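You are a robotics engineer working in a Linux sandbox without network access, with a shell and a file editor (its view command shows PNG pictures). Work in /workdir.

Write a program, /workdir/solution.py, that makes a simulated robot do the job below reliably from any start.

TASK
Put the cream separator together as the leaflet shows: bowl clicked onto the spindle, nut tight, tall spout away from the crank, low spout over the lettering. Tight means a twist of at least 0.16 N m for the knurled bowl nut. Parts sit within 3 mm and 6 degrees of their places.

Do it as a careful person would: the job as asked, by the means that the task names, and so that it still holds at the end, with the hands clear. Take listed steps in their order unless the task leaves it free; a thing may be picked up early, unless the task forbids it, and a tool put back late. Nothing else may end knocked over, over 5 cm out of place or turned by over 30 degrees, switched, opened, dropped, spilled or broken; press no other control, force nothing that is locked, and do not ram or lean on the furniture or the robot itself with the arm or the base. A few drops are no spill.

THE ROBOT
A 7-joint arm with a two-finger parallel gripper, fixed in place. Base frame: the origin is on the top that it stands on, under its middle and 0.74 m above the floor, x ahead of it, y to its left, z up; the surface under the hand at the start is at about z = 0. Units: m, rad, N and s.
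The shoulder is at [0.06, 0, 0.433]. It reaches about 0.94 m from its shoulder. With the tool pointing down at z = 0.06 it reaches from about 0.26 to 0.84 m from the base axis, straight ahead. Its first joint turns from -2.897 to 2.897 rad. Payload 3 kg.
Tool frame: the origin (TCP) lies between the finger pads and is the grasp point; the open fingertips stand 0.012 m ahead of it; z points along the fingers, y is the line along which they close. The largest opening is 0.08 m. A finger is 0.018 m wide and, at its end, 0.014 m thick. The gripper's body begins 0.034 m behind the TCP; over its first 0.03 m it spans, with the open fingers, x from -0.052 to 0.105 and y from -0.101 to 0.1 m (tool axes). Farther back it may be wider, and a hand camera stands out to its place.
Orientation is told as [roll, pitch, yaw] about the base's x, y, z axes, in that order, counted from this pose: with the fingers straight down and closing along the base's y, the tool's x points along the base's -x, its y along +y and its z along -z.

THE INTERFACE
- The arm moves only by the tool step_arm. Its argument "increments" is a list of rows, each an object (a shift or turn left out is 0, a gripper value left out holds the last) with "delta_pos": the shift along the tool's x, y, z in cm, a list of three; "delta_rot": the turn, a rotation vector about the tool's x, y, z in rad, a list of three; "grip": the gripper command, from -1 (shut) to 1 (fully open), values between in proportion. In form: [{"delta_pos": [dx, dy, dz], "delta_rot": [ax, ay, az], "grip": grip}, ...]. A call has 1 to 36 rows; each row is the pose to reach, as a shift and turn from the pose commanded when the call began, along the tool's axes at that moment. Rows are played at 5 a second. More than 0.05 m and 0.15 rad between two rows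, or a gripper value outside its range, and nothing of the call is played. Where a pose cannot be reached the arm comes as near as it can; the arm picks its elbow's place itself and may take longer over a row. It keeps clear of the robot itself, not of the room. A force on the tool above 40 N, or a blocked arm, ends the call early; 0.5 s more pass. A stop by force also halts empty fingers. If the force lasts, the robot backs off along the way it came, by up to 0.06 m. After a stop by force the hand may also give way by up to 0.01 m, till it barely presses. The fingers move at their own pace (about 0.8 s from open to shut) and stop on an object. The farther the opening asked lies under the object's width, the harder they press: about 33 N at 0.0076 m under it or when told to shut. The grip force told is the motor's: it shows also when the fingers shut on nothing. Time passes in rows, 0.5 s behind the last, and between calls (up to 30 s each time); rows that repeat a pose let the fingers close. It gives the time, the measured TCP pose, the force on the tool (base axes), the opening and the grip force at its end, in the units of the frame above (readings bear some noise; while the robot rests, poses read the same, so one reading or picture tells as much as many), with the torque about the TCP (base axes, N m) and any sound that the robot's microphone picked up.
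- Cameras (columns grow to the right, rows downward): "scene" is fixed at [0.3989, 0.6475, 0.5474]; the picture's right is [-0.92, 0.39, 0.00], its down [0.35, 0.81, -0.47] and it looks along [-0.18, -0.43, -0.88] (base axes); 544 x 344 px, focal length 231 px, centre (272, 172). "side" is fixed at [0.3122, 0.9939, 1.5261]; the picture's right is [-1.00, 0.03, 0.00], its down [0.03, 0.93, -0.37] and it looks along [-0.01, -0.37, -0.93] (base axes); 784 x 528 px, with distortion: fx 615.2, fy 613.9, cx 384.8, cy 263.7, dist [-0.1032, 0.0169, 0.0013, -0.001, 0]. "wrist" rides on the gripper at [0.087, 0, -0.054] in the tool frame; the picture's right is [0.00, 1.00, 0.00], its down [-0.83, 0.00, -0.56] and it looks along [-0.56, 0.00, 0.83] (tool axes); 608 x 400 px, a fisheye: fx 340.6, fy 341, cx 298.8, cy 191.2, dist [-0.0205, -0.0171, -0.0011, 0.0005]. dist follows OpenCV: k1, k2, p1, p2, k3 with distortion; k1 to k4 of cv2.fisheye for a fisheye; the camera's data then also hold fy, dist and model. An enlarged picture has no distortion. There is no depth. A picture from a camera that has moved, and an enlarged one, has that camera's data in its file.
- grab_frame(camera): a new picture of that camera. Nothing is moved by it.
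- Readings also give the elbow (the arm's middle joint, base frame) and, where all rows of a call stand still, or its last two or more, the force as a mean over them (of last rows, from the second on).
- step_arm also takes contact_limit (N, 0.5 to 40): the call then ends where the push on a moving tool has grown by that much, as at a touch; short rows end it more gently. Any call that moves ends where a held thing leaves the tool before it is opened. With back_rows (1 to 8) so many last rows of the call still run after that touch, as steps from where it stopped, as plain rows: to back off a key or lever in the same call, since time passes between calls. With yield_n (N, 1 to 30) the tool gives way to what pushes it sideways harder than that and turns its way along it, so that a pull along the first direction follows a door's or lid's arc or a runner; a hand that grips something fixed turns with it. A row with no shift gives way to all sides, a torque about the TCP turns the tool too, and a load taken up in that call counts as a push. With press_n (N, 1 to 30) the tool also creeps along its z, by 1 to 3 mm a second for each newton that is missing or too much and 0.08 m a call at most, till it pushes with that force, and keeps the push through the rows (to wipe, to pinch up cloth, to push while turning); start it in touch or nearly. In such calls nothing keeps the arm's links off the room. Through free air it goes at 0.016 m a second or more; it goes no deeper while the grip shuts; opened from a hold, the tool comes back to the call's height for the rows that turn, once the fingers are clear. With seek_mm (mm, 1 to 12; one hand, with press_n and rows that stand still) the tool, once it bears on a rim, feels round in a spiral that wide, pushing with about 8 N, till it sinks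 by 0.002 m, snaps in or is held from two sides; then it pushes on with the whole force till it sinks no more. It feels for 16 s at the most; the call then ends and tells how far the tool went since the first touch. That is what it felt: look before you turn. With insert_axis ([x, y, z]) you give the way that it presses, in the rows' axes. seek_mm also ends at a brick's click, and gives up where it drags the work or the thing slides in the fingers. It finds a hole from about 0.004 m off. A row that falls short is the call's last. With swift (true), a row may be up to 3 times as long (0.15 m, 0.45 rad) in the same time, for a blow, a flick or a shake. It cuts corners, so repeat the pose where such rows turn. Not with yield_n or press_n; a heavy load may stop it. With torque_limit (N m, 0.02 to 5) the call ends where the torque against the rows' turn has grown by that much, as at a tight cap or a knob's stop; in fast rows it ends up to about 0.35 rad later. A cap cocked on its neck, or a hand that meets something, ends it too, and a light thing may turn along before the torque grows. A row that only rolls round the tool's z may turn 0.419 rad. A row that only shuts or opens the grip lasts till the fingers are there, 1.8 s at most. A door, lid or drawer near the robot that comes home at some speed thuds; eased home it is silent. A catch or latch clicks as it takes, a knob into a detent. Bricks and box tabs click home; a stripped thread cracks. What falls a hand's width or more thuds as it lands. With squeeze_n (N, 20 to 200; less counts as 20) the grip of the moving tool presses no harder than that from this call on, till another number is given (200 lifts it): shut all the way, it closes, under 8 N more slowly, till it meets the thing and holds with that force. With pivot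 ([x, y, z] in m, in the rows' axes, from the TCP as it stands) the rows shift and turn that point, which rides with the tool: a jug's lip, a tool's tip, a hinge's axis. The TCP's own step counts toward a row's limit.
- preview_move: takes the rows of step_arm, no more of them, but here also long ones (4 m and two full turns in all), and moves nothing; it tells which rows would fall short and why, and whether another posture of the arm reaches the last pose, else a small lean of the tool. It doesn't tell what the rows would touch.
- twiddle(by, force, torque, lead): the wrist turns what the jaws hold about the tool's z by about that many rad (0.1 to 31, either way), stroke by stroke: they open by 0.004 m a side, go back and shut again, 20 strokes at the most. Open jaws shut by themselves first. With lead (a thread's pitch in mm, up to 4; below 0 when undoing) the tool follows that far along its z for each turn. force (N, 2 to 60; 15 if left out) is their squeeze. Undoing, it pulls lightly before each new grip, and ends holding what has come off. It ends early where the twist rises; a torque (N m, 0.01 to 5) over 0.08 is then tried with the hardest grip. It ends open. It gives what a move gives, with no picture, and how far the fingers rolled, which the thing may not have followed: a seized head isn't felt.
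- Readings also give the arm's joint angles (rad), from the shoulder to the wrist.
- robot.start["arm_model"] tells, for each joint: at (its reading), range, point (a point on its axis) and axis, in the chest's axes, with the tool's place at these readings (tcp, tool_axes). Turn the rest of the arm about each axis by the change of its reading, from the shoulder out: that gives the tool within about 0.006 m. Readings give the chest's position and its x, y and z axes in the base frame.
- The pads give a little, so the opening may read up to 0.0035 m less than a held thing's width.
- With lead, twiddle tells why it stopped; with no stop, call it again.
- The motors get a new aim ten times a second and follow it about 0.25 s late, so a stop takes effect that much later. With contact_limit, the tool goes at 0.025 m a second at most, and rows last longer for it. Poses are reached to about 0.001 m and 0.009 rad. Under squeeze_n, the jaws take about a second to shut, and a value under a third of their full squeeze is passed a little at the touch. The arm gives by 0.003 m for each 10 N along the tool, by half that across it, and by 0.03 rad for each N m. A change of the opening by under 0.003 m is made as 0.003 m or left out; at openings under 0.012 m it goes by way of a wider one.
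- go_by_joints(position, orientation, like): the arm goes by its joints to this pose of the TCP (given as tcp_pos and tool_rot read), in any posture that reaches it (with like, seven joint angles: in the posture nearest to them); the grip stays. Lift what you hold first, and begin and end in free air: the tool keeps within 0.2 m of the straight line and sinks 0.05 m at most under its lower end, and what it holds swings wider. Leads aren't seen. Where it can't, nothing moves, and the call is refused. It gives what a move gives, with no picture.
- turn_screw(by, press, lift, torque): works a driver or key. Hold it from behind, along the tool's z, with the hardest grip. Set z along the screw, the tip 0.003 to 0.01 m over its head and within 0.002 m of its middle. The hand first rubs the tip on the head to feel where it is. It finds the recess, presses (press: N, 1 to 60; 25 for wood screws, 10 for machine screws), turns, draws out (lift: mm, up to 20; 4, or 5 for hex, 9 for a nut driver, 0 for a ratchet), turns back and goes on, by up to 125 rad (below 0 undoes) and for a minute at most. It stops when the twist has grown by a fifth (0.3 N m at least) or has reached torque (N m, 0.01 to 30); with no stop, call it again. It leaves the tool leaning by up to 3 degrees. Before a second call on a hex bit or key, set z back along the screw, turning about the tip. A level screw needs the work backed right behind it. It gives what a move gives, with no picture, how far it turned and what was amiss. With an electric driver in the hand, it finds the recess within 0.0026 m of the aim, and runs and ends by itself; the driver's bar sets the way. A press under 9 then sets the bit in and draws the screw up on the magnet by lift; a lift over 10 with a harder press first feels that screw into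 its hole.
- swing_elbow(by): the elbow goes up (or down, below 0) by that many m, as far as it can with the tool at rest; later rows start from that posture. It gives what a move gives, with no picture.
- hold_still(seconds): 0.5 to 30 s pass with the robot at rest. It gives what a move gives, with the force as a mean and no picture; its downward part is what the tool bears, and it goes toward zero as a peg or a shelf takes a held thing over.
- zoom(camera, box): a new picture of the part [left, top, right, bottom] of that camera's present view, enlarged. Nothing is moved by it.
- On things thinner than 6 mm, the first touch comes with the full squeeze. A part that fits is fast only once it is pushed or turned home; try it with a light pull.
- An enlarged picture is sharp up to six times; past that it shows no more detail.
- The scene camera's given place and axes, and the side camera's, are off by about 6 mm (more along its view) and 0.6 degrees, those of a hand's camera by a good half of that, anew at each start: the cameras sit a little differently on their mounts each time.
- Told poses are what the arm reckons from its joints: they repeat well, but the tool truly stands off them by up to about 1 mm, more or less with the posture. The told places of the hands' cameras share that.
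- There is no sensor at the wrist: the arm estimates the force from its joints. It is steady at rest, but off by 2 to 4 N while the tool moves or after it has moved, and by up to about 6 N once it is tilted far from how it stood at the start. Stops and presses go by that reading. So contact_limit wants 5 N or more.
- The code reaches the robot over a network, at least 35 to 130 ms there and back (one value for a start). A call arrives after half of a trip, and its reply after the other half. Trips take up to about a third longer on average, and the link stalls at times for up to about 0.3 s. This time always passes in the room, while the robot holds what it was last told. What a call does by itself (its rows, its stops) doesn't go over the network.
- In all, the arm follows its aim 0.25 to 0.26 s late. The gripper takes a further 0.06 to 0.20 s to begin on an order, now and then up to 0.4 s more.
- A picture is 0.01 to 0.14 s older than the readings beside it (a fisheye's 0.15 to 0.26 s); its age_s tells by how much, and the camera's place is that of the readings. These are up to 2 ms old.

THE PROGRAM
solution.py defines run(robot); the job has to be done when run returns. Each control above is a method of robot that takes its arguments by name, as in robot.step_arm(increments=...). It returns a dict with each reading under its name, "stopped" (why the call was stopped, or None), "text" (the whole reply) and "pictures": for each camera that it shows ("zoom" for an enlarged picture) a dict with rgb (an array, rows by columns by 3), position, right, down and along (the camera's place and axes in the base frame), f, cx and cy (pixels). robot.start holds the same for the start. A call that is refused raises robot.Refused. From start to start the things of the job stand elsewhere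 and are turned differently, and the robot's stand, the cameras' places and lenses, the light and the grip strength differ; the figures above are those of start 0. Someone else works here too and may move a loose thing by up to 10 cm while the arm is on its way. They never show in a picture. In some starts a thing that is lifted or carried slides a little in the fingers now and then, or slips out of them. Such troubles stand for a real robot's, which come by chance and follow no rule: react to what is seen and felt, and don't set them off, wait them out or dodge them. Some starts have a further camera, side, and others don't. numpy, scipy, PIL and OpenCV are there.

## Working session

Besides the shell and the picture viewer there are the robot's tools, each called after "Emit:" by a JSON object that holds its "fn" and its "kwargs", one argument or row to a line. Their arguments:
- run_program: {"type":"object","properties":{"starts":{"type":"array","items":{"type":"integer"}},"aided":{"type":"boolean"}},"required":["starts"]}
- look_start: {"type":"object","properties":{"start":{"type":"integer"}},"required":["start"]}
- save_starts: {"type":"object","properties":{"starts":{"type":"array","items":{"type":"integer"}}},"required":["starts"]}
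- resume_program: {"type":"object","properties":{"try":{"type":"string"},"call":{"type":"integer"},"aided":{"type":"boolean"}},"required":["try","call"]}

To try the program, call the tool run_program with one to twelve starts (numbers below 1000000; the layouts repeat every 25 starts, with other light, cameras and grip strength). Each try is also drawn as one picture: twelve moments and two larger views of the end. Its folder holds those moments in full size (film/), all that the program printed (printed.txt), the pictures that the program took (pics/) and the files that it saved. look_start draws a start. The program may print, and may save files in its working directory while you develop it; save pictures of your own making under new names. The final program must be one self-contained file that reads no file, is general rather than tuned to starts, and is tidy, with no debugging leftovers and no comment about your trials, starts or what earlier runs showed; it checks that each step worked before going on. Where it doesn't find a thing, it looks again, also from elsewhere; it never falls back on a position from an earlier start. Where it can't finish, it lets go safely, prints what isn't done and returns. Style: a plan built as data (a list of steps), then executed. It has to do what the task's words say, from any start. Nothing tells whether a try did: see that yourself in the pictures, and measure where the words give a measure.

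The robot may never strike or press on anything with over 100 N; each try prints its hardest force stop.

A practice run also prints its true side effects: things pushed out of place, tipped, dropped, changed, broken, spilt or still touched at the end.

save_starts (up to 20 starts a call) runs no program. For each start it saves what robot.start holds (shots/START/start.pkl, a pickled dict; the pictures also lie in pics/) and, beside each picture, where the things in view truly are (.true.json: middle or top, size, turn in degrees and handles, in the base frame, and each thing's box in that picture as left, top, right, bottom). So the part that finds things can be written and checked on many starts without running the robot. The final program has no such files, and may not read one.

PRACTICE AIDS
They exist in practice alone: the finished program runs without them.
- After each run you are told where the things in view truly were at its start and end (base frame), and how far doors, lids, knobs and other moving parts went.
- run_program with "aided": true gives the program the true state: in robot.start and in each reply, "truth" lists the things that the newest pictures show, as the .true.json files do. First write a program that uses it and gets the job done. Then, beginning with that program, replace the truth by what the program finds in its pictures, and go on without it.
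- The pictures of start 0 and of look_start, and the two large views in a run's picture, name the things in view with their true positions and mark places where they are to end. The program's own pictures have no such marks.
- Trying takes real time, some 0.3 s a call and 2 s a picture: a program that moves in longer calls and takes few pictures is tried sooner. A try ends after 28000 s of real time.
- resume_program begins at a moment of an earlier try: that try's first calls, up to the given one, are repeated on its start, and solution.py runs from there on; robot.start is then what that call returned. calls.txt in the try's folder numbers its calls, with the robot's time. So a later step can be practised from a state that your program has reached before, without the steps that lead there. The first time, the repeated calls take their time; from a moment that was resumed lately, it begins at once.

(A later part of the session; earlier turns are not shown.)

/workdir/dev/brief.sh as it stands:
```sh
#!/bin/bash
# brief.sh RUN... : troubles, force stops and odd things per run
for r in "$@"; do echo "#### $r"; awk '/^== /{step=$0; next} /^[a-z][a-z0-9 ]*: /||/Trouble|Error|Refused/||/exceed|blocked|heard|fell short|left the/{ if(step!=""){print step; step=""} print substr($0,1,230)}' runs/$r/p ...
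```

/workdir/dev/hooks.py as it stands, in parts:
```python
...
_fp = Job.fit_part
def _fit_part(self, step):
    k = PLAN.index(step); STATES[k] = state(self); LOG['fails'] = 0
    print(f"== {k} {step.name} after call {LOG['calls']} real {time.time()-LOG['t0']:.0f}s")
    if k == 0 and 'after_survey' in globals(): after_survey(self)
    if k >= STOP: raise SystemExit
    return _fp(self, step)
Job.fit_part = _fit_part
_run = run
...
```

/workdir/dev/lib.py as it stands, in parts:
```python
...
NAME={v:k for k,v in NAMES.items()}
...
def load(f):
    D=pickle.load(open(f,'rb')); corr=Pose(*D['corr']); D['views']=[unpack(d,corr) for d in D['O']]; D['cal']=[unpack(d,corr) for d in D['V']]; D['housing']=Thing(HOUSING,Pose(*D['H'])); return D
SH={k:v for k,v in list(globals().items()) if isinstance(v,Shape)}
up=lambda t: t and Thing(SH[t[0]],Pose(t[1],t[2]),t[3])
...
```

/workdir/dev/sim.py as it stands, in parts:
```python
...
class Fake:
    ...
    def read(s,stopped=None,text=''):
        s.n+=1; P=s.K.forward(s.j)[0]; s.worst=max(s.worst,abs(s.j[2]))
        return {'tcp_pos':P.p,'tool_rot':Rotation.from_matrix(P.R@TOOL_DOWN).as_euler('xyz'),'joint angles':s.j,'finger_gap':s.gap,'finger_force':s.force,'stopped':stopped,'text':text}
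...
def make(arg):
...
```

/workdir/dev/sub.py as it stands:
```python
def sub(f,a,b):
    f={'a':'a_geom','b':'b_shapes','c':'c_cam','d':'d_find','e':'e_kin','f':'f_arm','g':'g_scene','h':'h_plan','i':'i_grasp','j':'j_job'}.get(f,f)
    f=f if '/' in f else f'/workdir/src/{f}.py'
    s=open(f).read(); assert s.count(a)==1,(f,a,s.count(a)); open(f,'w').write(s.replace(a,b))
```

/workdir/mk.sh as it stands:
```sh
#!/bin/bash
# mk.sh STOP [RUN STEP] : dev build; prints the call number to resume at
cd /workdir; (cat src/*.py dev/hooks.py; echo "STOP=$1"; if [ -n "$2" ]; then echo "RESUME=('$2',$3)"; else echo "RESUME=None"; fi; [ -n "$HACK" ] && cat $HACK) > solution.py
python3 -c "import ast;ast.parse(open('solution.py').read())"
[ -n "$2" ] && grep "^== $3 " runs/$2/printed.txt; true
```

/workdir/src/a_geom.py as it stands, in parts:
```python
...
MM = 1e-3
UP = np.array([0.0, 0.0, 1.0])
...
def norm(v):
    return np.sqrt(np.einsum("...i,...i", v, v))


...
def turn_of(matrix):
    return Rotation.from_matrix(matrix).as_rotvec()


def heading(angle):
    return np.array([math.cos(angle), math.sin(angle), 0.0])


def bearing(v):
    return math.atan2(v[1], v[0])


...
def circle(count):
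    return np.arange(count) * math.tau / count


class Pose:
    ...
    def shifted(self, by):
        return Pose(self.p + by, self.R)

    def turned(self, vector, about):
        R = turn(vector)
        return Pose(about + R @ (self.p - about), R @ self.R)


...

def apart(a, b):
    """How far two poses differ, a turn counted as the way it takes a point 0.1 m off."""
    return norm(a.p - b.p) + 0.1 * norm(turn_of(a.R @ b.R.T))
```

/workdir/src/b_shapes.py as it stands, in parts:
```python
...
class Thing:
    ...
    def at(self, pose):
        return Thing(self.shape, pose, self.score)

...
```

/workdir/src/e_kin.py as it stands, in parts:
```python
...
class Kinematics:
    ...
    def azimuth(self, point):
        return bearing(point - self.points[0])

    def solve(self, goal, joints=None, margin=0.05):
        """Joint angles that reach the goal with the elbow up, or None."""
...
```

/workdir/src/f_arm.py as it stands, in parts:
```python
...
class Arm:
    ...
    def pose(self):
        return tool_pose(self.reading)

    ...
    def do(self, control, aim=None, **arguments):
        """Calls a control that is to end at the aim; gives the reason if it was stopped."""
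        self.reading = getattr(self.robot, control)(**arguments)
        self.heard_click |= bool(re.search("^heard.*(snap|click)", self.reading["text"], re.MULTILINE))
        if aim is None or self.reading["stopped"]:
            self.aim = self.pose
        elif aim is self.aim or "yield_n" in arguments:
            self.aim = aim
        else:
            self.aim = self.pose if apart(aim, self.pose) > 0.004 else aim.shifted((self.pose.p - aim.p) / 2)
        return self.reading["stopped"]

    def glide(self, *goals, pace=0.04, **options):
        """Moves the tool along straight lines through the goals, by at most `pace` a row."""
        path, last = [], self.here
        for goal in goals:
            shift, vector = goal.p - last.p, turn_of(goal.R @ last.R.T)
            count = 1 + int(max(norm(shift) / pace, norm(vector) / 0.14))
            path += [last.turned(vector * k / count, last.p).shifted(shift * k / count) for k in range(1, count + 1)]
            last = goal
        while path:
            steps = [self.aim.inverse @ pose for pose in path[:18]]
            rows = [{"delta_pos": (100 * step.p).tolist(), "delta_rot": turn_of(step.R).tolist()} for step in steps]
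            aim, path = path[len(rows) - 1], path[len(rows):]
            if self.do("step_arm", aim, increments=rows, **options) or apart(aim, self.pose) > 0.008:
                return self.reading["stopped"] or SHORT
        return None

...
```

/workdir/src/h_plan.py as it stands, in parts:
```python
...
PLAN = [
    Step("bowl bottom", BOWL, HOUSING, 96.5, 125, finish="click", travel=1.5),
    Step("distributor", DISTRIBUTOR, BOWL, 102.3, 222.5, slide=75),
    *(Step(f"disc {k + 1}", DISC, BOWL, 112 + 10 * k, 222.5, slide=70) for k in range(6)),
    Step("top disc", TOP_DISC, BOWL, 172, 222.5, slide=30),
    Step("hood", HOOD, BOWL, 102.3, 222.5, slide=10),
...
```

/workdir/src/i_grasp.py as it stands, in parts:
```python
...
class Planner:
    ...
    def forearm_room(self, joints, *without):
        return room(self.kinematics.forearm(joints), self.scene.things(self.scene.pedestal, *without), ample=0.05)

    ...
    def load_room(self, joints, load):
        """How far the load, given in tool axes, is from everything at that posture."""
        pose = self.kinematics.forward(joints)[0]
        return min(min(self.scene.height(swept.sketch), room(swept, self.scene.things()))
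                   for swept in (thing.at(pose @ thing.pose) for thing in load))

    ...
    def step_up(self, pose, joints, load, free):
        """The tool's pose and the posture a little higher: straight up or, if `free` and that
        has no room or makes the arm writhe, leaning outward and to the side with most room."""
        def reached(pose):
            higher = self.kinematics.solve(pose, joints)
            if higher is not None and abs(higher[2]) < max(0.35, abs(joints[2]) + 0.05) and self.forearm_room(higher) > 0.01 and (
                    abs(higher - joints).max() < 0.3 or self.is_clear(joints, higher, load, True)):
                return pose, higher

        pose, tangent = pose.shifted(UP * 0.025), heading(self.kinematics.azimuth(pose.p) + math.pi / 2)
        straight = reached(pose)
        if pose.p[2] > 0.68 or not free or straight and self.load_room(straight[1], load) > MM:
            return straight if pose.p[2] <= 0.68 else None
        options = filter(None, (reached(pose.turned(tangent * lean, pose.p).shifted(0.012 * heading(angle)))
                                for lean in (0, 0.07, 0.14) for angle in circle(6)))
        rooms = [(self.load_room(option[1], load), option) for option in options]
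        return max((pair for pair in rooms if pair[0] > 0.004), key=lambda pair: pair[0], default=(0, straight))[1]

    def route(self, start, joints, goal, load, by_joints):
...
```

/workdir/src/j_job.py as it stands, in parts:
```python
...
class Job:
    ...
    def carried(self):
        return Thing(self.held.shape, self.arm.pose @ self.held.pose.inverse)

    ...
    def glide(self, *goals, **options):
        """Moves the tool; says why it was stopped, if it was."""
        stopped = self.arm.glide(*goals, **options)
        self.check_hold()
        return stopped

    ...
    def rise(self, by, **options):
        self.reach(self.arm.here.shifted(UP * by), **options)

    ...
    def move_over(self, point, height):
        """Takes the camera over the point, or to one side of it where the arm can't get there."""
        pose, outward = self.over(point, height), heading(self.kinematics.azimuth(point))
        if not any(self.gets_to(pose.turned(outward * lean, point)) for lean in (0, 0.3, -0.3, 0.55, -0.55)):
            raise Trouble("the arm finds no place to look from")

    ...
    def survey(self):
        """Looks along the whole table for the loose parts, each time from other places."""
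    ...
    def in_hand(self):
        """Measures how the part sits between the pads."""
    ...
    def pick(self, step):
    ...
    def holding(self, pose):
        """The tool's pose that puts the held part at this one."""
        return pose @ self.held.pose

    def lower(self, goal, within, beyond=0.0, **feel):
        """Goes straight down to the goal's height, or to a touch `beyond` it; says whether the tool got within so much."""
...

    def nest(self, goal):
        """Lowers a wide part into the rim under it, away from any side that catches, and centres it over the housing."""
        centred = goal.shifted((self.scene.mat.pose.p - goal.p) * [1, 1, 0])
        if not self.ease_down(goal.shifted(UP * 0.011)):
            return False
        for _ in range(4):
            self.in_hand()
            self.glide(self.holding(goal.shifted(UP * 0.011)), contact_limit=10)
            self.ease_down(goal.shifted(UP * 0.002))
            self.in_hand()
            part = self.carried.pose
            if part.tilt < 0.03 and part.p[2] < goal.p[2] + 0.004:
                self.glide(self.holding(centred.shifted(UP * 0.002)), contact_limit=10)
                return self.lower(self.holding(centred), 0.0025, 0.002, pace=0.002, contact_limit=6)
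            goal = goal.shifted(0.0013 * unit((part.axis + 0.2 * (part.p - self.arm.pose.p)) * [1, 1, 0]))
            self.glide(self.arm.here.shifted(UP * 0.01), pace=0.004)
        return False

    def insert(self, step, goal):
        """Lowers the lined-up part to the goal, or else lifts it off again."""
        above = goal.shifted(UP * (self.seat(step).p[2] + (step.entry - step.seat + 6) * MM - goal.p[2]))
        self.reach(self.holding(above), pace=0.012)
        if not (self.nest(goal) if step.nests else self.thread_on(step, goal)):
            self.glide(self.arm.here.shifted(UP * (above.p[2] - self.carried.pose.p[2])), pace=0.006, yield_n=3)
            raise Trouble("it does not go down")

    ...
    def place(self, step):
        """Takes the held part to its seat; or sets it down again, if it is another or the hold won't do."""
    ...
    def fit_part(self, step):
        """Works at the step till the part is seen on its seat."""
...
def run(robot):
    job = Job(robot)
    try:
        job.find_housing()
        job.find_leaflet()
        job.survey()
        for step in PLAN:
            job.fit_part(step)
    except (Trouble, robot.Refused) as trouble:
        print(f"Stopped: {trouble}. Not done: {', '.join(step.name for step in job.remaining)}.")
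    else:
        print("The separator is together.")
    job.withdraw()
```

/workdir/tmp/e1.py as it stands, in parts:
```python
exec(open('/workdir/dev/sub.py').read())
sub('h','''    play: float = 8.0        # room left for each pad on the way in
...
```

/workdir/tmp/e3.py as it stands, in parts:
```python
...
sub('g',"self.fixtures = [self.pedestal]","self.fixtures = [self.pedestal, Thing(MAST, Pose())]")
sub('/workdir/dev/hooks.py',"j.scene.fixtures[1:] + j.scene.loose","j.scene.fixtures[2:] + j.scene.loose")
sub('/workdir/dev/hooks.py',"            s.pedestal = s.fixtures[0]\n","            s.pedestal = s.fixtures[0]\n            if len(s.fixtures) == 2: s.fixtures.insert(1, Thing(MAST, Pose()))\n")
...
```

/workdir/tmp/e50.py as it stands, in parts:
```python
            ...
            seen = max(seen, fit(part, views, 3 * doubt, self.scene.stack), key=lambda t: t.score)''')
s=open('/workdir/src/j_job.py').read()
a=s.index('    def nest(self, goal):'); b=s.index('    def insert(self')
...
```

```bash
cd /workdir; cat > tmp/e51.py <<'E'
exec(open('/workdir/dev/sub.py').read())
s=open('/workdir/src/j_job.py').read()
a=s.index('    def nest(self, goal):'); b=s.index('    def insert(self')
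s=s[:a]+'''    def nest(self, goal):
        """Lowers a wide part into the rim under it, a little to this side or that if it catches, and centres it over the housing."""
        over, feel = goal.shifted(UP * 0.011), {"pace": 0.003, "contact_limit": 10}
        centred = goal.shifted((self.scene.mat.pose.p - goal.p) * [1, 1, 0])
        for aside in [0] + [0.0014 * heading(2.4 * k) for k in range(7)]:
            if not self.lower(self.holding(over), 0.002, **feel):
                break
            self.in_hand()
            self.glide(self.holding(over.shifted(aside)), **feel)
            self.lower(self.holding(goal), 0.0025, **feel)
            self.in_hand()
            if self.carried.pose.tilt < 0.03 and self.carried.pose.p[2] < goal.p[2] + 0.0025:
                self.glide(self.holding(centred.shifted(UP * MM)), **feel)
                return self.lower(self.holding(centred), 0.0025, MM, contact_limit=6)
        return False

'''+s[b:]
open('/workdir/src/j_job.py','w').write(s)
sub('f','''        elif aim is self.aim or "yield_n" in arguments:
            self.aim = aim
        else:
            self.aim = self.pose if apart(aim, self.pose) > 0.004 else aim.shifted((self.pose.p - aim.p) / 2)
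''','''        elif aim is self.aim or "yield_n" in arguments:
            self.aim = aim
        else:
            self.aim = self.pose if apart(aim, self.pose) > 0.004 else partway(aim, self.pose, 0.5)
''')
sub('f','''            shift, vector = goal.p - last.p, turn_of(goal.R @ last.R.T)
            count = 1 + int(max(norm(shift) / pace, norm(vector) / 0.14))
            path += [last.turned(vector * k / count, last.p).shifted(shift * k / count) for k in range(1, count + 1)]
''','''            count = 1 + int(max(norm(goal.p - last.p) / pace, norm(turn_of(goal.R @ last.R.T)) / 0.14))
            path += [partway(last, goal, k / count) for k in range(1, count + 1)]
''')
sub('a','''def apart(a, b):''','''def partway(a, b, share):
    return a.turned(share * turn_of(b.R @ a.R.T), a.p).shifted(share * (b.p - a.p))


def apart(a, b):''')
E
python3 tmp/e51.py
export OMP_NUM_THREADS=1; (timeout 560 python3 dev/sim.py 024_start3:3 024_start8 > tmp/o1.txt 2>&1 & timeout 560 python3 dev/sim.py 024_start17 024_start6:1 > tmp/o2.txt 2>&1; wait); cat tmp/o1.txt tmp/o2.txt | cut -c1-200
```

```text
## 024_start3:3
   bowl bottom t0low cg0/15 t106g0/34 t106g0/46 calls 53 j3 0.9
   top disc t125g1/50 calls 32 j3 0.1
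hood: there is no clear way for the arm
hood: there is no clear way for the arm
hood: there is no clear way for the arm
hood: there is no clear way for the arm
hood: there is no clear way for the arm
hood: there is no clear way for the arm
hood: there is no clear way for the arm
hood: there is no clear way for the arm
hood: there is no clear way for the arm
hood: there is no clear way for the arm
hood: there is no clear way for the arm
hood: there is no clear way for the arm
hood: there is no clear way for the arm
hood: there is no clear way for the arm
hood: there is no clear way for the arm
hood: there is no clear way for the arm
hood: there is no clear way for the arm
   FAILED the hood would not go on ['noroute', 'noroute', 'noroute', 'noroute', 'noroute', 'noroute']
   109s
Traceback (most recent call last):
  File "/workdir/dev/sim.py", line 70, in <module>
    job,rob=make(arg); T=time.time(); print('##',arg)
            ~~~~^^^^^
  File "/workdir/dev/sim.py", line 61, in make
    run,*seed=arg.split(':'); st=runstates(run)[0]; rob=Fake(st['start']); JOB=rob.job=job=SimJob(rob); job.log=[]; job.fell=None; job.arm.look=lambda *a:None
                                 ~~~~~~~~~~~~~~^^^
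KeyError: 0
## 024_start17
   bowl bottom t106g0/49 calls 15 j3 0.1
nut: there was no room for the hand round it
   nut t0low cg0/0 shove aside12/22 calls 72 j3 0.4
   stopper t98g4/37 calls 33 j3 0.1
   69s
## 024_start6:1
   hood calls 21 j3 2.0
   nut t0milk g0/7 t90g0/15 calls 46 j3 0.2
   stopper t88g3/30 t86g0/26 calls 38 j3 0.1
   103s
```

```bash
cd /workdir; cat > tmp/s48.py <<'E'
__name__='x'
exec(open('/workdir/dev/sim.py').read())
job,rob=make(sys.argv[1]); K=int(sys.argv[2]); sc=job.scene
f=sc.mat.pose; job.rise(max(0,0.42-job.arm.pose.p[2])); job.move_over(f([0.29,0.26,0.05]),0.54); job.survey()
for step in PLAN[:K]: job.fit_part(step)
pk=lambda t:(([k for k,v in SH.items() if v is t.shape][0]),t.pose.p,t.pose.R,t.score)
pickle.dump(dict(j=rob.j,gap=rob.gap,stack=[pk(t) for t in sc.stack],loose=[pk(t) for t in sc.loose]),open('/workdir/tmp/simstate.pkl','wb'))
E
cat > tmp/s49.py <<'E'
__name__='x'
exec(open('/workdir/dev/sim.py').read())
job,rob=make(sys.argv[1]); K=int(sys.argv[2]); sc=job.scene; S=pickle.load(open('/workdir/tmp/simstate.pkl','rb'))
rob.j,rob.gap=S['j'],S['gap']; job.arm.reading=rob.read(); job.arm.aim=job.arm.pose; sc.stack=[up(t) for t in S['stack']]; sc.loose=[up(t) for t in S['loose']]
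print('mat',sc.mat.pose.p,sc.mat.pose.yaw)
for t in sc.loose: print('  ',NAME[t.shape],t.middle,round(math.degrees(t.pose.tilt)),round(math.degrees(bearing(t.pose.axis))))
_g=Job.gets_to
def g(s,goal,onward=0.0):
    a=s.arm.pose; r=_g(s,goal,onward); print('  gets_to',a.p,'->',goal.p,'axis',goal.axis,'held',bool(s.held),r,s.arm.joints); return r
Job.gets_to=g
step=PLAN[K]
for _ in range(int(sys.argv[3])):
    try:
        job.place(step) if job.held else job.pick(step)
    except Trouble as e: print('T',e)
    if step not in job.remaining: break
print(job.log)
E
export OMP_NUM_THREADS=1; python3 tmp/s48.py 024_start3:3 9; python3 tmp/s49.py 024_start3:3 9 4
```

```text
mat [0.435 0.13  0.01 ] 1.5710219983716136
   milk tank [0.385 0.485 0.044] 0 -172
   float chamber [0.47  0.355 0.029] 0 63
   copper float [0.576 0.615 0.012] 0 -89
   holder [0.345 0.34  0.02 ] 0 -157
   nut [0.586 0.44  0.022] 22 -151
   tank stopper [0.362 0.256 0.019] 86 -87
   tall milk spout [ 0.335 -0.166  0.053] 0 0
   bowl hood [ 0.27  -0.065  0.054] 0 0
   low cream spout [ 0.195 -0.23   0.017] 0 -132
  gets_to [0.436 0.132 0.264] -> [ 0.273 -0.065  0.152] axis [-0.25  -0.067 -0.966] held False True [-1.985  0.209  1.493  3.028 -0.937  0.484  0.182]
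  gets_to [ 0.273 -0.065  0.152] -> [0.436 0.132 0.367] axis [-0.067 -0.25  -0.966] held True False [-1.98   0.206  1.489  3.028 -0.934  0.481  0.18 ]
T there is no clear way for the arm
  gets_to [ 0.273 -0.065  0.152] -> [0.436 0.132 0.367] axis [-0.067 -0.25  -0.966] held True False [-1.98   0.206  1.489  3.028 -0.934  0.481  0.18 ]
T there is no clear way for the arm
  gets_to [ 0.273 -0.065  0.152] -> [ 0.517 -0.129  0.147] axis [-0.226 -0.126 -0.966] held True False [-1.98   0.206  1.489  3.028 -0.934  0.481  0.18 ]
T there is no clear way for the arm
['noroute', 'noroute', 'noroute']
```

```bash
cd /workdir; cat >> tmp/s49.py <<'E'
P=job.planner; K_=job.kinematics; pose,j=job.arm.aim,job.arm.joints; load=job.load
print('fresh',K_.solve(pose))
for k in range(12):
    print(pose.p,j,'load %.3f fore %.3f'%(P.load_room(j,load),P.forearm_room(j)))
    r=P.step_up(pose,j,load,True)
    if not r:
        h=K_.solve(pose.shifted(UP*.025),j); print('stuck',h,h is not None and (P.forearm_room(h),P.load_room(h,load)))
        for a in circle(6): print(K_.solve(pose.shifted(UP*.025+0.012*heading(a)),j))
        break
    pose,j=r
E
python3 tmp/s49.py 024_start3:3 9 1 | tail -22
```

```text
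mat [0.435 0.13  0.01 ] 1.5710219983716136
   milk tank [0.385 0.485 0.044] 0 -172
   float chamber [0.47  0.355 0.029] 0 63
   copper float [0.576 0.615 0.012] 0 -89
   holder [0.345 0.34  0.02 ] 0 -157
   nut [0.586 0.44  0.022] 22 -151
   tank stopper [0.362 0.256 0.019] 86 -87
   tall milk spout [ 0.335 -0.166  0.053] 0 0
   bowl hood [ 0.27  -0.065  0.054] 0 0
   low cream spout [ 0.195 -0.23   0.017] 0 -132
  gets_to [0.436 0.132 0.264] -> [ 0.273 -0.065  0.152] axis [-0.25  -0.067 -0.966] held False True [-1.985  0.209  1.493  3.028 -0.937  0.484  0.182]
[]
fresh [-1.98   0.211  1.486  3.027 -0.942  0.485  0.185]
[ 0.273 -0.065  0.152] [-1.98   0.206  1.489  3.028 -0.934  0.481  0.18 ] load 0.025 fore 0.050
stuck [-2.256  0.597  1.665  3.017 -1.166  0.866  0.309] (np.float64(0.05), np.float64(0.025))
[-2.194  0.55   1.65   2.987 -1.116  0.828  0.297]
[-2.196  0.577  1.661  3.008 -1.135  0.846  0.335]
[-2.236  0.733  1.622  3.029 -1.254  0.985  0.384]
[-2.287  0.927  1.565  3.029 -1.37   1.171  0.39 ]
[-2.316  0.614  1.668  3.025 -1.195  0.884  0.28 ]
[-2.252  0.567  1.654  2.995 -1.146  0.846  0.272]
```

```bash
cd /workdir; cat > tmp/e52.py <<'E'
exec(open('/workdir/dev/sub.py').read())
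sub('i','''        pose, tangent = pose.shifted(UP * 0.025), heading(self.kinematics.azimuth(pose.p) + math.pi / 2)
        straight = reached(pose)
        if pose.p[2] > 0.68 or not free or straight and self.load_room(straight[1], load) > MM:
            return straight if pose.p[2] <= 0.68 else None
        options = filter(None, (reached(pose.turned(tangent * lean, pose.p).shifted(0.012 * heading(angle)))
                                for lean in (0, 0.07, 0.14) for angle in circle(6)))
        rooms = [(self.load_room(option[1], load), option) for option in options]
        return max((pair for pair in rooms if pair[0] > 0.004), key=lambda pair: pair[0], default=(0, straight))[1]
''','''        if pose.p[2] > 0.66:
            return None
        straight, outward = reached(pose.shifted(UP * 0.025)), self.kinematics.azimuth(pose.p)
        if not free or straight and self.load_room(straight[1], load) > MM:
            return straight
        for rise, aside in ((0.025, 0.012), (0.008, 0.025)):
            leaning = [pose.turned(heading(outward + math.pi / 2) * lean, pose.p).shifted(UP * rise) for lean in (0, 0.07, 0.14)]
            options = filter(None, (reached(at.shifted(aside * heading(outward + angle))) for at in leaning for angle in circle(6)))
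            clearance, best = max(((self.load_room(option[1], load), option) for option in options),
                                  key=lambda pair: pair[0], default=(0, None))
            if clearance > 0.004 or straight:
                return best if clearance > 0.004 else straight
        return None
''')
E
python3 tmp/e52.py; python3 tmp/s49.py 024_start3:3 9 2 | tail -16;  export OMP_NUM_THREADS=1; (timeout 500 python3 dev/sim.py 024_start3:3 022_start8 022_start1:2 > tmp/o1.txt 2>&1 & timeout 500 python3 dev/sim.py 024_start9 024_start9:4 022_start16:5 > tmp/o2.txt 2>&1; wait); cat tmp/o1.txt tmp/o2.txt | cut -c1-200 | uniq -c
```

```text
  gets_to [ 0.297 -0.072  0.161] -> [ 0.272 -0.067  0.152] axis [-0.183  0.183 -0.966] held False False [ 1.372  0.259 -1.496  2.964  0.863  0.555 -0.194]
T there is no clear way for the arm
['aside136/25', 'aside112/25']
fresh [-0.357 -0.02   0.054  3.015  0.316  0.399  0.175]
[ 0.296 -0.074  0.161] [ 1.372  0.259 -1.496  2.964  0.863  0.555 -0.194] load 0.025 fore 0.050
[ 0.32  -0.082  0.169] [ 1.324  0.273 -1.483  2.902  0.799  0.602 -0.152] load 0.025 fore 0.050
[ 0.344 -0.089  0.177] [ 1.253  0.269 -1.448  2.838  0.725  0.637 -0.102] load 0.025 fore 0.050
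[ 0.367 -0.097  0.185] [ 1.175  0.29  -1.392  2.766  0.695  0.688 -0.081] load 0.025 fore 0.050
[ 0.379 -0.1    0.21 ] [ 1.13   0.262 -1.415  2.655  0.478  0.9    0.077] load 0.025 fore 0.050
[ 0.39  -0.104  0.235] [ 1.125  0.236 -1.443  2.571  0.38   1.041  0.152] load 0.025 fore 0.050
[ 0.39  -0.104  0.26 ] [ 1.015 -0.205 -1.385  2.575 -0.101  1.057  0.548] load 0.025 fore 0.050
[ 0.39  -0.104  0.285] [ 0.984 -0.428 -1.354  2.553 -0.3    1.167  0.73 ] load 0.025 fore 0.050
[ 0.39  -0.104  0.31 ] [ 0.97  -0.581 -1.316  2.524 -0.4    1.281  0.84 ] load 0.025 fore 0.050
[ 0.39  -0.104  0.335] [ 0.971 -0.704 -1.278  2.492 -0.458  1.389  0.922] load 0.025 fore 0.050
[ 0.39  -0.104  0.36 ] [ 0.981 -0.803 -1.24   2.457 -0.491  1.49   0.988] load 0.025 fore 0.050
[ 0.39  -0.104  0.385] [ 0.998 -0.883 -1.202  2.418 -0.507  1.581  1.043] load 0.025 fore 0.050
      1 ## 024_start3:3
      1    bowl bottom t0low cg0/15 t106g0/34 t106g0/46 calls 53 j3 0.9
      1    top disc t125g1/50 calls 32 j3 0.1
      2 hood: there is no clear way for the arm
      1    hood aside136/25 aside112/25 aside25/25 aside24/25 calls 42 j3 1.5
      1    stopper t86g1/19 t86g4/26 calls 44 j3 0.1
      1    188s
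      1 ## 022_start8
      1    bowl bottom noroute noroute noroute t0bowl g1/45 t105g0/48 calls 42 j3 0.3
      1    nut t33g0/33 calls 16 j3 0.1
      1    stopper noroute t85g5/30 t86g0/41 calls 33 j3 0.1
      1    213s
      1 ## 022_start1:2
      1    bowl bottom noroute noroute noroute calls 15 j3 0.1
      1 ## 024_start9
      1    bowl bottom t0low cg0/15 t106g0/22 t106g0/46 calls 43 j3 0.2
      1    disc 6 aside33/23 aside32/19 calls 26 j3 0.5
      1    stopper t94g2/16 t86g0/26 calls 40 j3 0.1
      1    131s
      1 ## 024_start9:4
      1    bowl bottom t0low cg0/15 t106g0/22 t106g0/48 calls 46 j3 0.1
      1    disc 6 aside33/23 aside32/19 calls 26 j3 0.5
      1    nut t90g0/30 calls 35 j3 0.1
      1    stopper t86g0/26 calls 22 j3 0.1
      1    169s
      1 ## 022_start16:5
      1    bowl bottom noroute t0low cg0/0 t0skimmg0/0 t106g0/22 t106g0/46 calls 60 j3 0.4
```

```bash
cd /workdir; python3 - <<'E'
exec(open('/workdir/dev/sub.py').read())
sub('j','''    except (Trouble, robot.Refused) as trouble:
        print(f"Stopped''','''    except Exception as trouble:
        print(f"Stopped''')
sub('/workdir/dev/hooks.py','''    return _fp(self, step)
''','''    try: return _fp(self, step)
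    except Trouble: raise
    except Exception: print('Error', traceback.format_exc()[-900:]); raise
''')
E
./mk.sh 99; cp -r src tmp/src_v027
```

```text
(no output)
```

Emit:
{"fn": "run_program", "kwargs": {
  "starts": [2,4,5,10,11,12],
  "aided": true
}}

```text
start 2: the program ran to its end; ended at 922 s after 429 calls; force stops 0; side effects: none; picture: runs/027_start2/film.png
truly, at the start (base frame, m): copper distributor middle [0.706, 0.071, 0.012], turned 165.0 degrees; skimming disc middle [0.551, 0.276, 0.022], turned 135.0 degrees; skimming disc middle [0.524, 0.371, 0.022], turned 41.0 degrees; skimming disc middle [0.433, 0.429, 0.022], turned -16.0 degrees; skimming disc middle [0.344, 0.465, 0.022], turned -52.0 degrees; skimming disc middle [0.297, 0.53, 0.022], turned 135.0 degrees; skimming disc middle [0.233, 0.594, 0.022], turned 135.0 degrees; brass top disc middle [0.615, 0.212, 0.023], turned 135.0 degrees; bowl hood middle [0.362, 0.129, 0.064], turned -83.0 degrees; tall milk spout middle [0.423, -0.029, 0.048], turned -91.0 degrees; low cream spout middle [0.547, 0.138, 0.031], turned -45.0 degrees; float chamber middle [0.162, 0.421, 0.03], turned -168.0 degrees; copper float middle [0.001, 0.717, 0.013], turned 166.0 degrees; milk tank middle [0.027, 0.534, 0.044], turned 41.0 degrees; tank stopper middle [0.078, 0.361, 0.016], turned -46.0 degrees; bowl bottom middle [0.431, 0.24, 0.073], turned 135.0 degrees
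truly, at the end (base frame, m): copper distributor middle [0.286, 0.329, 0.124], turned -170.0 degrees; skimming disc middle [0.286, 0.329, 0.164], turned 158.0 degrees; skimming disc middle [0.286, 0.329, 0.154], turned 60.0 degrees; skimming disc middle [0.286, 0.328, 0.134], turned -24.0 degrees; skimming disc middle [0.286, 0.329, 0.174], turned -68.0 degrees; skimming disc middle [0.286, 0.329, 0.184], turned 128.0 degrees; skimming disc middle [0.286, 0.328, 0.144], turned 122.0 degrees; brass top disc middle [0.286, 0.329, 0.194], turned -173.0 degrees; bowl hood middle [0.286, 0.329, 0.166], turned -52.0 degrees; tall milk spout middle [0.307, 0.308, 0.172], turned -45.0 degrees; low cream spout middle [0.306, 0.349, 0.229], turned 45.0 degrees; float chamber middle [0.285, 0.329, 0.262], turned -31.0 degrees; copper float middle [0.286, 0.329, 0.265], turned 174.0 degrees; milk tank middle [0.285, 0.33, 0.307], turned 5.0 degrees; tank stopper middle [0.285, 0.33, 0.324], turned -123.0 degrees; bowl bottom middle [0.286, 0.329, 0.169], turned 158.0 degrees
.7 347.2] e[0.0 0.0 -0.1]r2 j0.07,1.07 F[0.9 1.6 0.1] g27.6/0 
    #426 step4  t918.4 p[-6.2 -0.4 402.3] e[-0.3 -0.2 0.1]r2 j0.06,1.04 F[-1.3 1.2 1.6] g27.6/0 
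    #427 step1  t920.0 p[-6.1 -0.5 402.2] e[-0.3 -0.1 0.0]r2 j0.06,1.04 F[-1.3 1.4 1.5] g70.2/0 
  seat STOPPER [0.8 0.5 274.0] tilt 0.3 yaw 4 s0.72 err [-0.3 -1.0 0.0] true tilt 0 off [0.3 0.4 0.3]
The separator is together.
    #429 step3  t921.9 p[-6.2 -0.1 490.5] e[-0.4 -0.4 0.5]r4 j0.04,1.01 F[-0.3 1.7 0.2] g70.2/0 
-                                                                                                                                                                                                                                                                                                                                                                                                                                                                                                                                                                                                                                                                                                                                                                                                                                                                                                                                                                                                                                                                                                                                                                                                                                                                                                                                                                                                                                                                                                                                                                                                                                                                                                                                                                                                                                                                                                                                                                                                                                                                                done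 real 5384s

start 4: the program ran to its end; ended at 929 s after 465 calls; force stops 0; side effects: none; picture: runs/027_start4/film.png
truly, at the start (base frame, m): copper distributor middle [0.22, -0.643, 0.022], turned -106.0 degrees; skimming disc middle [0.343, -0.501, 0.022], turned -44.0 degrees; skimming disc middle [0.41, -0.417, 0.022], turned 45.0 degrees; skimming disc middle [0.518, -0.376, 0.022], turned -50.0 degrees; skimming disc middle [0.577, -0.256, 0.022], turned 62.0 degrees; skimming disc middle [0.377, -0.056, 0.022], turned 13.0 degrees; skimming disc middle [0.664, -0.21, 0.022], turned -177.0 degrees; brass top disc middle [0.283, -0.544, 0.023], turned 45.0 degrees; bowl hood middle [0.238, -0.244, 0.064], turned 145.0 degrees; tall milk spout middle [0.102, -0.391, 0.054], turned -145.0 degrees; low cream spout middle [0.208, -0.476, 0.031], turned -135.0 degrees; float chamber middle [0.535, -0.083, 0.03], turned 127.0 degrees; copper float middle [0.83, -0.047, 0.023], turned -50.0 degrees; milk tank middle [0.677, 0.04, 0.044], turned 76.0 degrees; tank stopper middle [0.484, -0.004, 0.05], turned 45.0 degrees; bowl bottom middle [0.311, -0.361, 0.073], turned 45.0 degrees
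truly, at the end (base frame, m): copper distributor middle [0.4, -0.215, 0.124], turned -67.0 degrees; skimming disc middle [0.4, -0.215, 0.164], turned -18.0 degrees; skimming disc middle [0.399, -0.216, 0.134], turned 113.0 degrees; skimming disc middle [0.4, -0.215, 0.174], turned -53.0 degrees; skimming disc middle [0.4, -0.215, 0.154], turned 64.0 degrees; skimming disc middle [0.4, -0.215, 0.184], turned 172.0 degrees; brass top disc middle [0.4, -0.215, 0.194], turned 67.0 degrees; bowl hood middle [0.399, -0.216, 0.166], turned 173.0 degrees; tall milk spout middle [0.379, -0.237, 0.172], turned -135.0 degrees; low cream spout middle [0.422, -0.237, 0.229], turned -44.0 degrees; float chamber middle [0.401, -0.216, 0.262], turned 126.0 degrees; copper float middle [0.401, -0.217, 0.265], turned -88.0 degrees; milk tank middle [0.401, -0.216, 0.307], turned 50.0 degrees; tank stopper middle [0.401, -0.216, 0.324], turned -7.0 degrees; bowl bottom middle [0.4, -0.216, 0.169], turned 73.0 degrees; knurled bowl nut middle [0.4, -0.216, 0.228], turned 128.0 degrees
] e[-0.9 4.2 -20.6]r7 j0.01,-0.01 F[0.4 2.1 -1.7] g28.1/0 
    #462 step1  t925.2 p[2.6 0.4 401.7] e[-0.7 3.9 -20.2]r6 j0.01,-0.01 F[0.2 0.6 0.2] g28.1/0 
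    #463 step1  t926.9 p[2.7 0.6 401.7] e[-0.7 4.1 -20.2]r6 j0.01,-0.01 F[0.3 0.4 -0.3] g70.0/0 
  seat STOPPER [0.1 0.6 274.5] tilt 1.0 yaw -150 s0.77 err [-1.1 -0.4 0.1] true tilt 0 off [-0.3 0.5 0.8]
The separator is together.
    #465 step3  t928.8 p[2.6 0.1 490.3] e[-0.9 3.9 -20.5]r7 j-0.00,-0.01 F[0.1 1.5 -1.2] g70.0/0 
-                                                                                                                                                                                                                                                                                                                                                                                                                                                                                                                                                                                                                                                                                                                                                                                                                                                                                                                                                                                                                                                                                                                                                                                                                                                                                                                                                                                                                                                                                                                                                                                                                                                                                                                                                                                                                                                                                                                                                                                                                                                                                done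 real 5803s

start 5: the program ran to its end; ended at 878 s after 411 calls; force stops 0; side effects: none; picture: runs/027_start5/film.png
truly, at the start (base frame, m): copper distributor middle [0.64, 0.034, 0.018], turned 162.0 degrees; skimming disc middle [0.552, 0.276, 0.022], turned 135.0 degrees; skimming disc middle [0.496, 0.346, 0.022], turned 102.0 degrees; skimming disc middle [0.424, 0.403, 0.022], turned 135.0 degrees; skimming disc middle [0.395, 0.492, 0.022], turned 76.0 degrees; skimming disc middle [0.297, 0.53, 0.022], turned 135.0 degrees; skimming disc middle [0.262, 0.63, 0.022], turned 149.0 degrees; brass top disc middle [0.615, 0.212, 0.023], turned 135.0 degrees; bowl hood middle [0.275, 0.173, 0.064], turned 142.0 degrees; tall milk spout middle [0.498, -0.011, 0.054], turned 116.0 degrees; low cream spout middle [0.547, 0.138, 0.031], turned -45.0 degrees; float chamber middle [0.138, 0.474, 0.03], turned -41.0 degrees; copper float middle [0.053, 0.773, 0.013], turned -55.0 degrees; milk tank middle [0.005, 0.569, 0.044], turned 122.0 degrees; tank stopper middle [0.055, 0.363, 0.04], turned 177.0 degrees; bowl bottom middle [0.431, 0.24, 0.073], turned 135.0 degrees
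truly, at the end (base frame, m): copper distributor middle [0.287, 0.329, 0.124], turned -142.0 degrees; skimming disc middle [0.287, 0.329, 0.164], turned 149.0 degrees; skimming disc middle [0.287, 0.328, 0.174], turned 147.0 degrees; skimming disc middle [0.287, 0.328, 0.154], turned 158.0 degrees; skimming disc middle [0.286, 0.329, 0.134], turned 71.0 degrees; skimming disc middle [0.286, 0.329, 0.184], turned 130.0 degrees; skimming disc middle [0.287, 0.329, 0.144], turned 138.0 degrees; brass top disc middle [0.286, 0.329, 0.194], turned -156.0 degrees; bowl hood middle [0.286, 0.329, 0.166], turned -170.0 degrees; tall milk spout middle [0.306, 0.308, 0.172], turned -45.0 degrees; low cream spout middle [0.307, 0.349, 0.229], turned 45.0 degrees; float chamber middle [0.285, 0.329, 0.262], turned -58.0 degrees; copper float middle [0.285, 0.329, 0.265], turned -69.0 degrees; milk tank middle [0.285, 0.328, 0.307], turned 94.0 degrees; tank stopper middle [0.285, 0.328, 0.324], turned 133.0 degrees; bowl bottom middle [0.286, 0.329, 0.169], turned 158.0 degrees
 -0.8]r0 j-0.15,-0.18 F[-1.7 -1.1 -0.6] g27.8/0 
    #407 step1  t873.5 p[1.1 0.6 400.3] e[0.3 -0.4 -0.6]r0 j-0.15,-0.18 F[-1.8 -0.8 -0.5] g70.1/0 
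    #409 step6  t876.0 p[-5.8 32.7 479.9] e[-0.2 -0.3 0.2]r4 j-0.10,-0.06 F[-1.3 -1.6 -1.2] g70.1/0 
  seat STOPPER [0.6 0.3 273.3] tilt 0.3 yaw 150 s0.82 err [-0.2 0.9 -0.7] true tilt 0 off [0.1 0.4 -0.4]
The separator is together.
    #411 step1  t877.7 p[-5.8 32.7 489.7] e[-0.0 -0.3 -0.4]r6 j-0.10,-0.06 F[-0.6 -0.9 -0.4] g70.1/0 
-                                                                                                                                                                                                                                                                                                                                                                                                                                                                                                                                                                                                                                                                                                                                                                                                                                                                                                                                                                                                                                                                                                                                                                                                                                                                                                                                                                                                                                                                                                                                                                                                                                                                                                                                                                                                                                                                                                                                                                                                                                                                                done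 real 4957s

start 10: the program ran to its end; ended at 943 s after 444 calls; force stops 0; side effects: none; picture: runs/027_start10/film.png
truly, at the start (base frame, m): copper distributor middle [0.681, 0.188, 0.022], turned 172.0 degrees; skimming disc middle [0.516, 0.311, 0.022], turned 135.0 degrees; skimming disc middle [0.433, 0.369, 0.022], turned 38.0 degrees; skimming disc middle [0.078, 0.364, 0.022], turned -114.0 degrees; skimming disc middle [0.298, 0.489, 0.022], turned -114.0 degrees; skimming disc middle [0.37, 0.422, 0.022], turned -126.0 degrees; skimming disc middle [0.187, 0.642, 0.022], turned -152.0 degrees; brass top disc middle [0.58, 0.248, 0.023], turned 135.0 degrees; bowl hood middle [0.327, 0.18, 0.064], turned -43.0 degrees; tall milk spout middle [0.379, -0.005, 0.047], turned 169.0 degrees; low cream spout middle [0.511, 0.173, 0.031], turned -45.0 degrees; float chamber middle [0.139, 0.52, 0.03], turned 110.0 degrees; copper float middle [-0.011, 0.763, 0.013], turned -82.0 degrees; milk tank middle [-0.035, 0.58, 0.044], turned 135.0 degrees; tank stopper middle [0.061, 0.388, 0.017], turned -102.0 degrees; bowl bottom middle [0.396, 0.276, 0.073], turned 135.0 degrees
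truly, at the end (base frame, m): copper distributor middle [0.251, 0.364, 0.124], turned -142.0 degrees; skimming disc middle [0.251, 0.364, 0.174], turned 161.0 degrees; skimming disc middle [0.251, 0.364, 0.164], turned 115.0 degrees; skimming disc middle [0.251, 0.364, 0.184], turned -122.0 degrees; skimming disc middle [0.251, 0.364, 0.154], turned 143.0 degrees; skimming disc middle [0.251, 0.364, 0.144], turned 174.0 degrees; skimming disc middle [0.251, 0.364, 0.134], turned -160.0 degrees; brass top disc middle [0.251, 0.364, 0.194], turned 174.0 degrees; bowl hood middle [0.251, 0.364, 0.166], turned 9.0 degrees; tall milk spout middle [0.271, 0.344, 0.172], turned -45.0 degrees; low cream spout middle [0.272, 0.386, 0.229], turned 45.0 degrees; float chamber middle [0.251, 0.365, 0.262], turned 98.0 degrees; copper float middle [0.251, 0.365, 0.265], turned -82.0 degrees; milk tank middle [0.25, 0.365, 0.307], turned 79.0 degrees; tank stopper middle [0.25, 0.365, 0.324], turned 116.0 degrees; bowl bottom middle [0.251, 0.364, 0.169], turned 166.0 degrees
9] e[0.0 0.0 0.0]r0 j0.97,-0.61 F[0.4 -0.8 -1.5] g27.6/0 
    #441 step4  t939.8 p[7.8 -3.9 406.6] e[-0.2 -0.3 -0.3]r2 j1.00,-0.56 F[-0.1 -1.0 -2.1] g27.6/0 
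    #442 step1  t940.9 p[8.2 -4.2 407.0] e[-0.3 0.1 0.1]r1 j1.00,-0.56 F[0.2 -1.2 -2.2] g70.1/0 
  seat STOPPER [1.4 0.4 274.3] tilt 0.3 yaw 148 s0.82 err [-0.3 -1.2 1.0] true tilt 0 off [1.4 0.5 0.6]
The separator is together.
    #444 step3  t942.9 p[8.0 -4.1 489.5] e[0.1 -0.4 0.1]r3 j1.02,-0.54 F[0.9 -1.5 -1.4] g70.1/0 
-                                                                                                                                                                                                                                                                                                                                                                                                                                                                                                                                                                                                                                                                                                                                                                                                                                                                                                                                                                                                                                                                                                                                                                                                                                                                                                                                                                                                                                                                                                                                                                                                                                                                                                                                                                                                                                                                                                                                                                                                                                                                                done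 real 4901s

start 11: the program ran to its end; ended at 858 s after 411 calls; force stops 0; side effects: none; picture: runs/027_start11/film.png
truly, at the start (base frame, m): copper distributor middle [0.634, 0.178, 0.019], turned 57.0 degrees; skimming disc middle [0.498, 0.35, 0.022], turned -127.0 degrees; skimming disc middle [0.445, 0.418, 0.022], turned -93.0 degrees; skimming disc middle [0.365, 0.509, 0.022], turned 50.0 degrees; skimming disc middle [0.29, 0.537, 0.022], turned 135.0 degrees; skimming disc middle [0.225, 0.609, 0.022], turned 121.0 degrees; skimming disc middle [0.172, 0.68, 0.022], turned 161.0 degrees; brass top disc middle [0.544, 0.283, 0.023], turned 135.0 degrees; bowl hood middle [0.272, 0.255, 0.064], turned -100.0 degrees; tall milk spout middle [0.351, 0.031, 0.046], turned -124.0 degrees; low cream spout middle [0.476, 0.208, 0.031], turned -45.0 degrees; float chamber middle [0.095, 0.57, 0.03], turned 105.0 degrees; copper float middle [0.063, 0.774, 0.023], turned 88.0 degrees; milk tank middle [-0.071, 0.615, 0.044], turned 135.0 degrees; tank stopper middle [0.024, 0.452, 0.019], turned -34.0 degrees; bowl bottom middle [0.361, 0.311, 0.073], turned 135.0 degrees
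truly, at the end (base frame, m): copper distributor middle [0.215, 0.399, 0.124], turned 116.0 degrees; skimming disc middle [0.215, 0.399, 0.174], turned -96.0 degrees; skimming disc middle [0.215, 0.4, 0.164], turned -56.0 degrees; skimming disc middle [0.216, 0.399, 0.144], turned 52.0 degrees; skimming disc middle [0.215, 0.399, 0.154], turned 143.0 degrees; skimming disc middle [0.216, 0.4, 0.184], turned 123.0 degrees; skimming disc middle [0.215, 0.399, 0.134], turned 143.0 degrees; brass top disc middle [0.216, 0.4, 0.194], turned -144.0 degrees; bowl hood middle [0.216, 0.399, 0.166], turned -98.0 degrees; tall milk spout middle [0.236, 0.379, 0.172], turned -45.0 degrees; low cream spout middle [0.237, 0.42, 0.229], turned 45.0 degrees; float chamber middle [0.216, 0.4, 0.262], turned 87.0 degrees; copper float middle [0.215, 0.4, 0.265], turned 42.0 degrees; milk tank middle [0.216, 0.4, 0.307], turned 94.0 degrees; tank stopper middle [0.216, 0.4, 0.324], turned -143.0 degrees; bowl bottom middle [0.216, 0.399, 0.169], turned 157.0 degrees
353.8] e[0.1 0.3 3.1]r4 j-0.01,1.41 F[-0.6 0.9 0.7] g27.7/0 
    #408 step4  t854.4 p[-1.3 1.0 408.9] e[-0.2 -0.2 -0.1]r3 j0.04,1.15 F[-0.2 0.3 0.6] g27.7/0 
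    #409 step1  t855.6 p[-1.3 0.9 408.9] e[-0.1 -0.1 -0.1]r6 j0.04,1.15 F[-0.3 0.4 0.6] g69.5/0 
  seat STOPPER [-1.0 0.1 274.6] tilt 0.1 yaw -36 s0.75 err [0.6 -1.3 0.7] true tilt 0 off [-1.1 0.2 0.9]
The separator is together.
    #411 step3  t857.5 p[-1.7 0.8 490.9] e[0.1 -0.3 0.8]r3 j0.07,0.92 F[-1.4 0.4 -0.7] g69.5/0 
-                                                                                                                                                                                                                                                                                                                                                                                                                                                                                                                                                                                                                                                                                                                                                                                                                                                                                                                                                                                                                                                                                                                                                                                                                                                                                                                                                                                                                                                                                                                                                                                                                                                                                                                                                                                                                                                                                                                                                                                                                                                                                done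 real 4914s

start 12: the program ran to its end; ended at 942 s after 412 calls; force stops 0; side effects: none; picture: runs/027_start12/film.png
truly, at the start (base frame, m): copper distributor middle [0.688, 0.127, 0.012], turned -79.0 degrees; skimming disc middle [0.481, 0.276, 0.022], turned 135.0 degrees; skimming disc middle [0.417, 0.339, 0.022], turned 135.0 degrees; skimming disc middle [0.353, 0.403, 0.022], turned 135.0 degrees; skimming disc middle [0.271, 0.443, 0.022], turned -125.0 degrees; skimming disc middle [0.062, 0.353, 0.022], turned -146.0 degrees; skimming disc middle [0.213, 0.537, 0.022], turned 171.0 degrees; brass top disc middle [0.544, 0.212, 0.023], turned 135.0 degrees; bowl hood middle [0.241, 0.127, 0.064], turned 102.0 degrees; tall milk spout middle [0.376, 0.048, 0.054], turned 150.0 degrees; low cream spout middle [0.476, 0.138, 0.031], turned -45.0 degrees; float chamber middle [0.081, 0.513, 0.03], turned 135.0 degrees; copper float middle [0.022, 0.74, 0.023], turned 24.0 degrees; milk tank middle [-0.071, 0.544, 0.044], turned 135.0 degrees; tank stopper middle [-0.001, 0.379, 0.019], turned -108.0 degrees; bowl bottom middle [0.361, 0.24, 0.073], turned 135.0 degrees
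truly, at the end (base frame, m): copper distributor middle [0.215, 0.329, 0.124], turned -51.0 degrees; skimming disc middle [0.216, 0.329, 0.164], turned 151.0 degrees; skimming disc middle [0.216, 0.329, 0.154], turned -153.0 degrees; skimming disc middle [0.215, 0.329, 0.144], turned -173.0 degrees; skimming disc middle [0.216, 0.329, 0.134], turned 165.0 degrees; skimming disc middle [0.216, 0.329, 0.184], turned -160.0 degrees; skimming disc middle [0.216, 0.329, 0.174], turned 159.0 degrees; brass top disc middle [0.216, 0.329, 0.194], turned -149.0 degrees; bowl hood middle [0.215, 0.329, 0.166], turned -158.0 degrees; tall milk spout middle [0.236, 0.309, 0.172], turned -45.0 degrees; low cream spout middle [0.235, 0.35, 0.229], turned 45.0 degrees; float chamber middle [0.214, 0.329, 0.262], turned 123.0 degrees; copper float middle [0.214, 0.329, 0.265], turned -20.0 degrees; milk tank middle [0.215, 0.329, 0.307], turned 83.0 degrees; tank stopper middle [0.0, 0.381, 0.019], turned -107.0 degrees; bowl bottom middle [0.216, 0.329, 0.169], turned 153.0 degrees
7 -41.5 381.5] e[-0.1 -0.3 0.3]r6 j0.06,0.15 F[0.7 -0.4 -1.7] g32.0/0 
stopper: there is no clear way for the arm
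  any_grasp (3.4s): STOPPER grip 5 z80 open 32 lean 60 tool tilt 32
    #411 step1  t939.6 p[-44.7 -41.5 381.5] e[-0.1 -0.3 0.3]r6 j0.06,0.15 F[0.5 -0.2 -1.6] g32.0/0 
stopper: there is no clear way for the arm
Stopped: the stopper would not go on. Not done: stopper.
    #412 step3  t941.9 p[-44.9 -40.6 489.9] e[-0.2 -1.0 0.3]r3 j0.05,0.14 F[-0.6 -0.5 -2.0] g32.0/0 
-                                                                                                                                                                                                                                                                                                                                                                                                                                                                                                                                                                                                                                                                                                                                                                                                                                                                                                                                                                                                                                                                                                                                                                                                                                                                                                                                                                                                                                                                                                                                                                                                                                                                                                                                                                                                                                                                                                                                                                                                                                                                                done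 real 4975s
```

```bash
cd /workdir; dev/brief.sh 027_start2 027_start4 027_start5 027_start10 027_start11 027_start12 | cut -c1-150 | head -90
```

```text
#### 027_start2
== 0 bowl bottom after call 40 real 415s
    #55 step7 {'contact_limit': 22} t127.2 p[-0.3 -0.8 197.7] e[0.0 0.0 0.0]r0 j0.09,0.01 F[-0.2 -2.6 -2.5] g15.9/41 heard: snap stopped in row 4: tou
#### 027_start4
== 0 bowl bottom after call 40 real 368s
    #54 step7 {'contact_limit': 22} t120.2 p[1.0 1.3 198.2] e[0.0 0.0 0.0]r0 j0.05,-0.01 F[1.3 5.1 -1.2] g15.8/41 heard: snap stopped in row 4: touch
#### 027_start5
== 0 bowl bottom after call 40 real 375s
    #54 step8 {'contact_limit': 14} t120.5 p[0.1 -0.9 197.6] e[0.0 0.0 0.0]r0 j0.30,-0.07 F[1.9 -5.6 -0.6] g15.7/36 heard: snap stopped in row 4: touc
#### 027_start10
== 0 bowl bottom after call 40 real 395s
    #57 step7 {'contact_limit': 30} t126.9 p[-0.2 0.2 197.2] e[0.0 0.0 0.0]r0 j0.18,-0.04 F[0.0 -1.5 0.0] g15.8/39 heard: snap stopped in row 5: touch
== 16 stopper after call 381 real 4372s
    #420 step4  t899.5 p[-273.6 -49.6 58.3] e[0.0 0.0 0.0]r0 j0.21,0.42 F[-0.3 -2.0 -0.7] g0.0/31 stopped in row 4: the held thing left the tool
stopper: it slipped out of the fingers
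#### 027_start11
== 0 bowl bottom after call 40 real 384s
    #56 step7 {'contact_limit': 30} t127.4 p[-0.6 -0.5 198.0] e[0.0 0.0 0.0]r0 j0.17,-0.05 F[0.6 -2.8 -0.8] g15.8/41 heard: snap stopped in row 6: tou
#### 027_start12
== 0 bowl bottom after call 40 real 372s
    #53 step8 {'contact_limit': 14} t120.7 p[-0.1 -0.0 198.2] e[0.0 0.0 0.0]r0 j0.24,-0.28 F[-2.1 -3.0 -0.9] g16.0/34 heard: snap stopped in row 4: to
== 16 stopper after call 393 real 4570s
     18 stopper: there is no clear way for the arm
```

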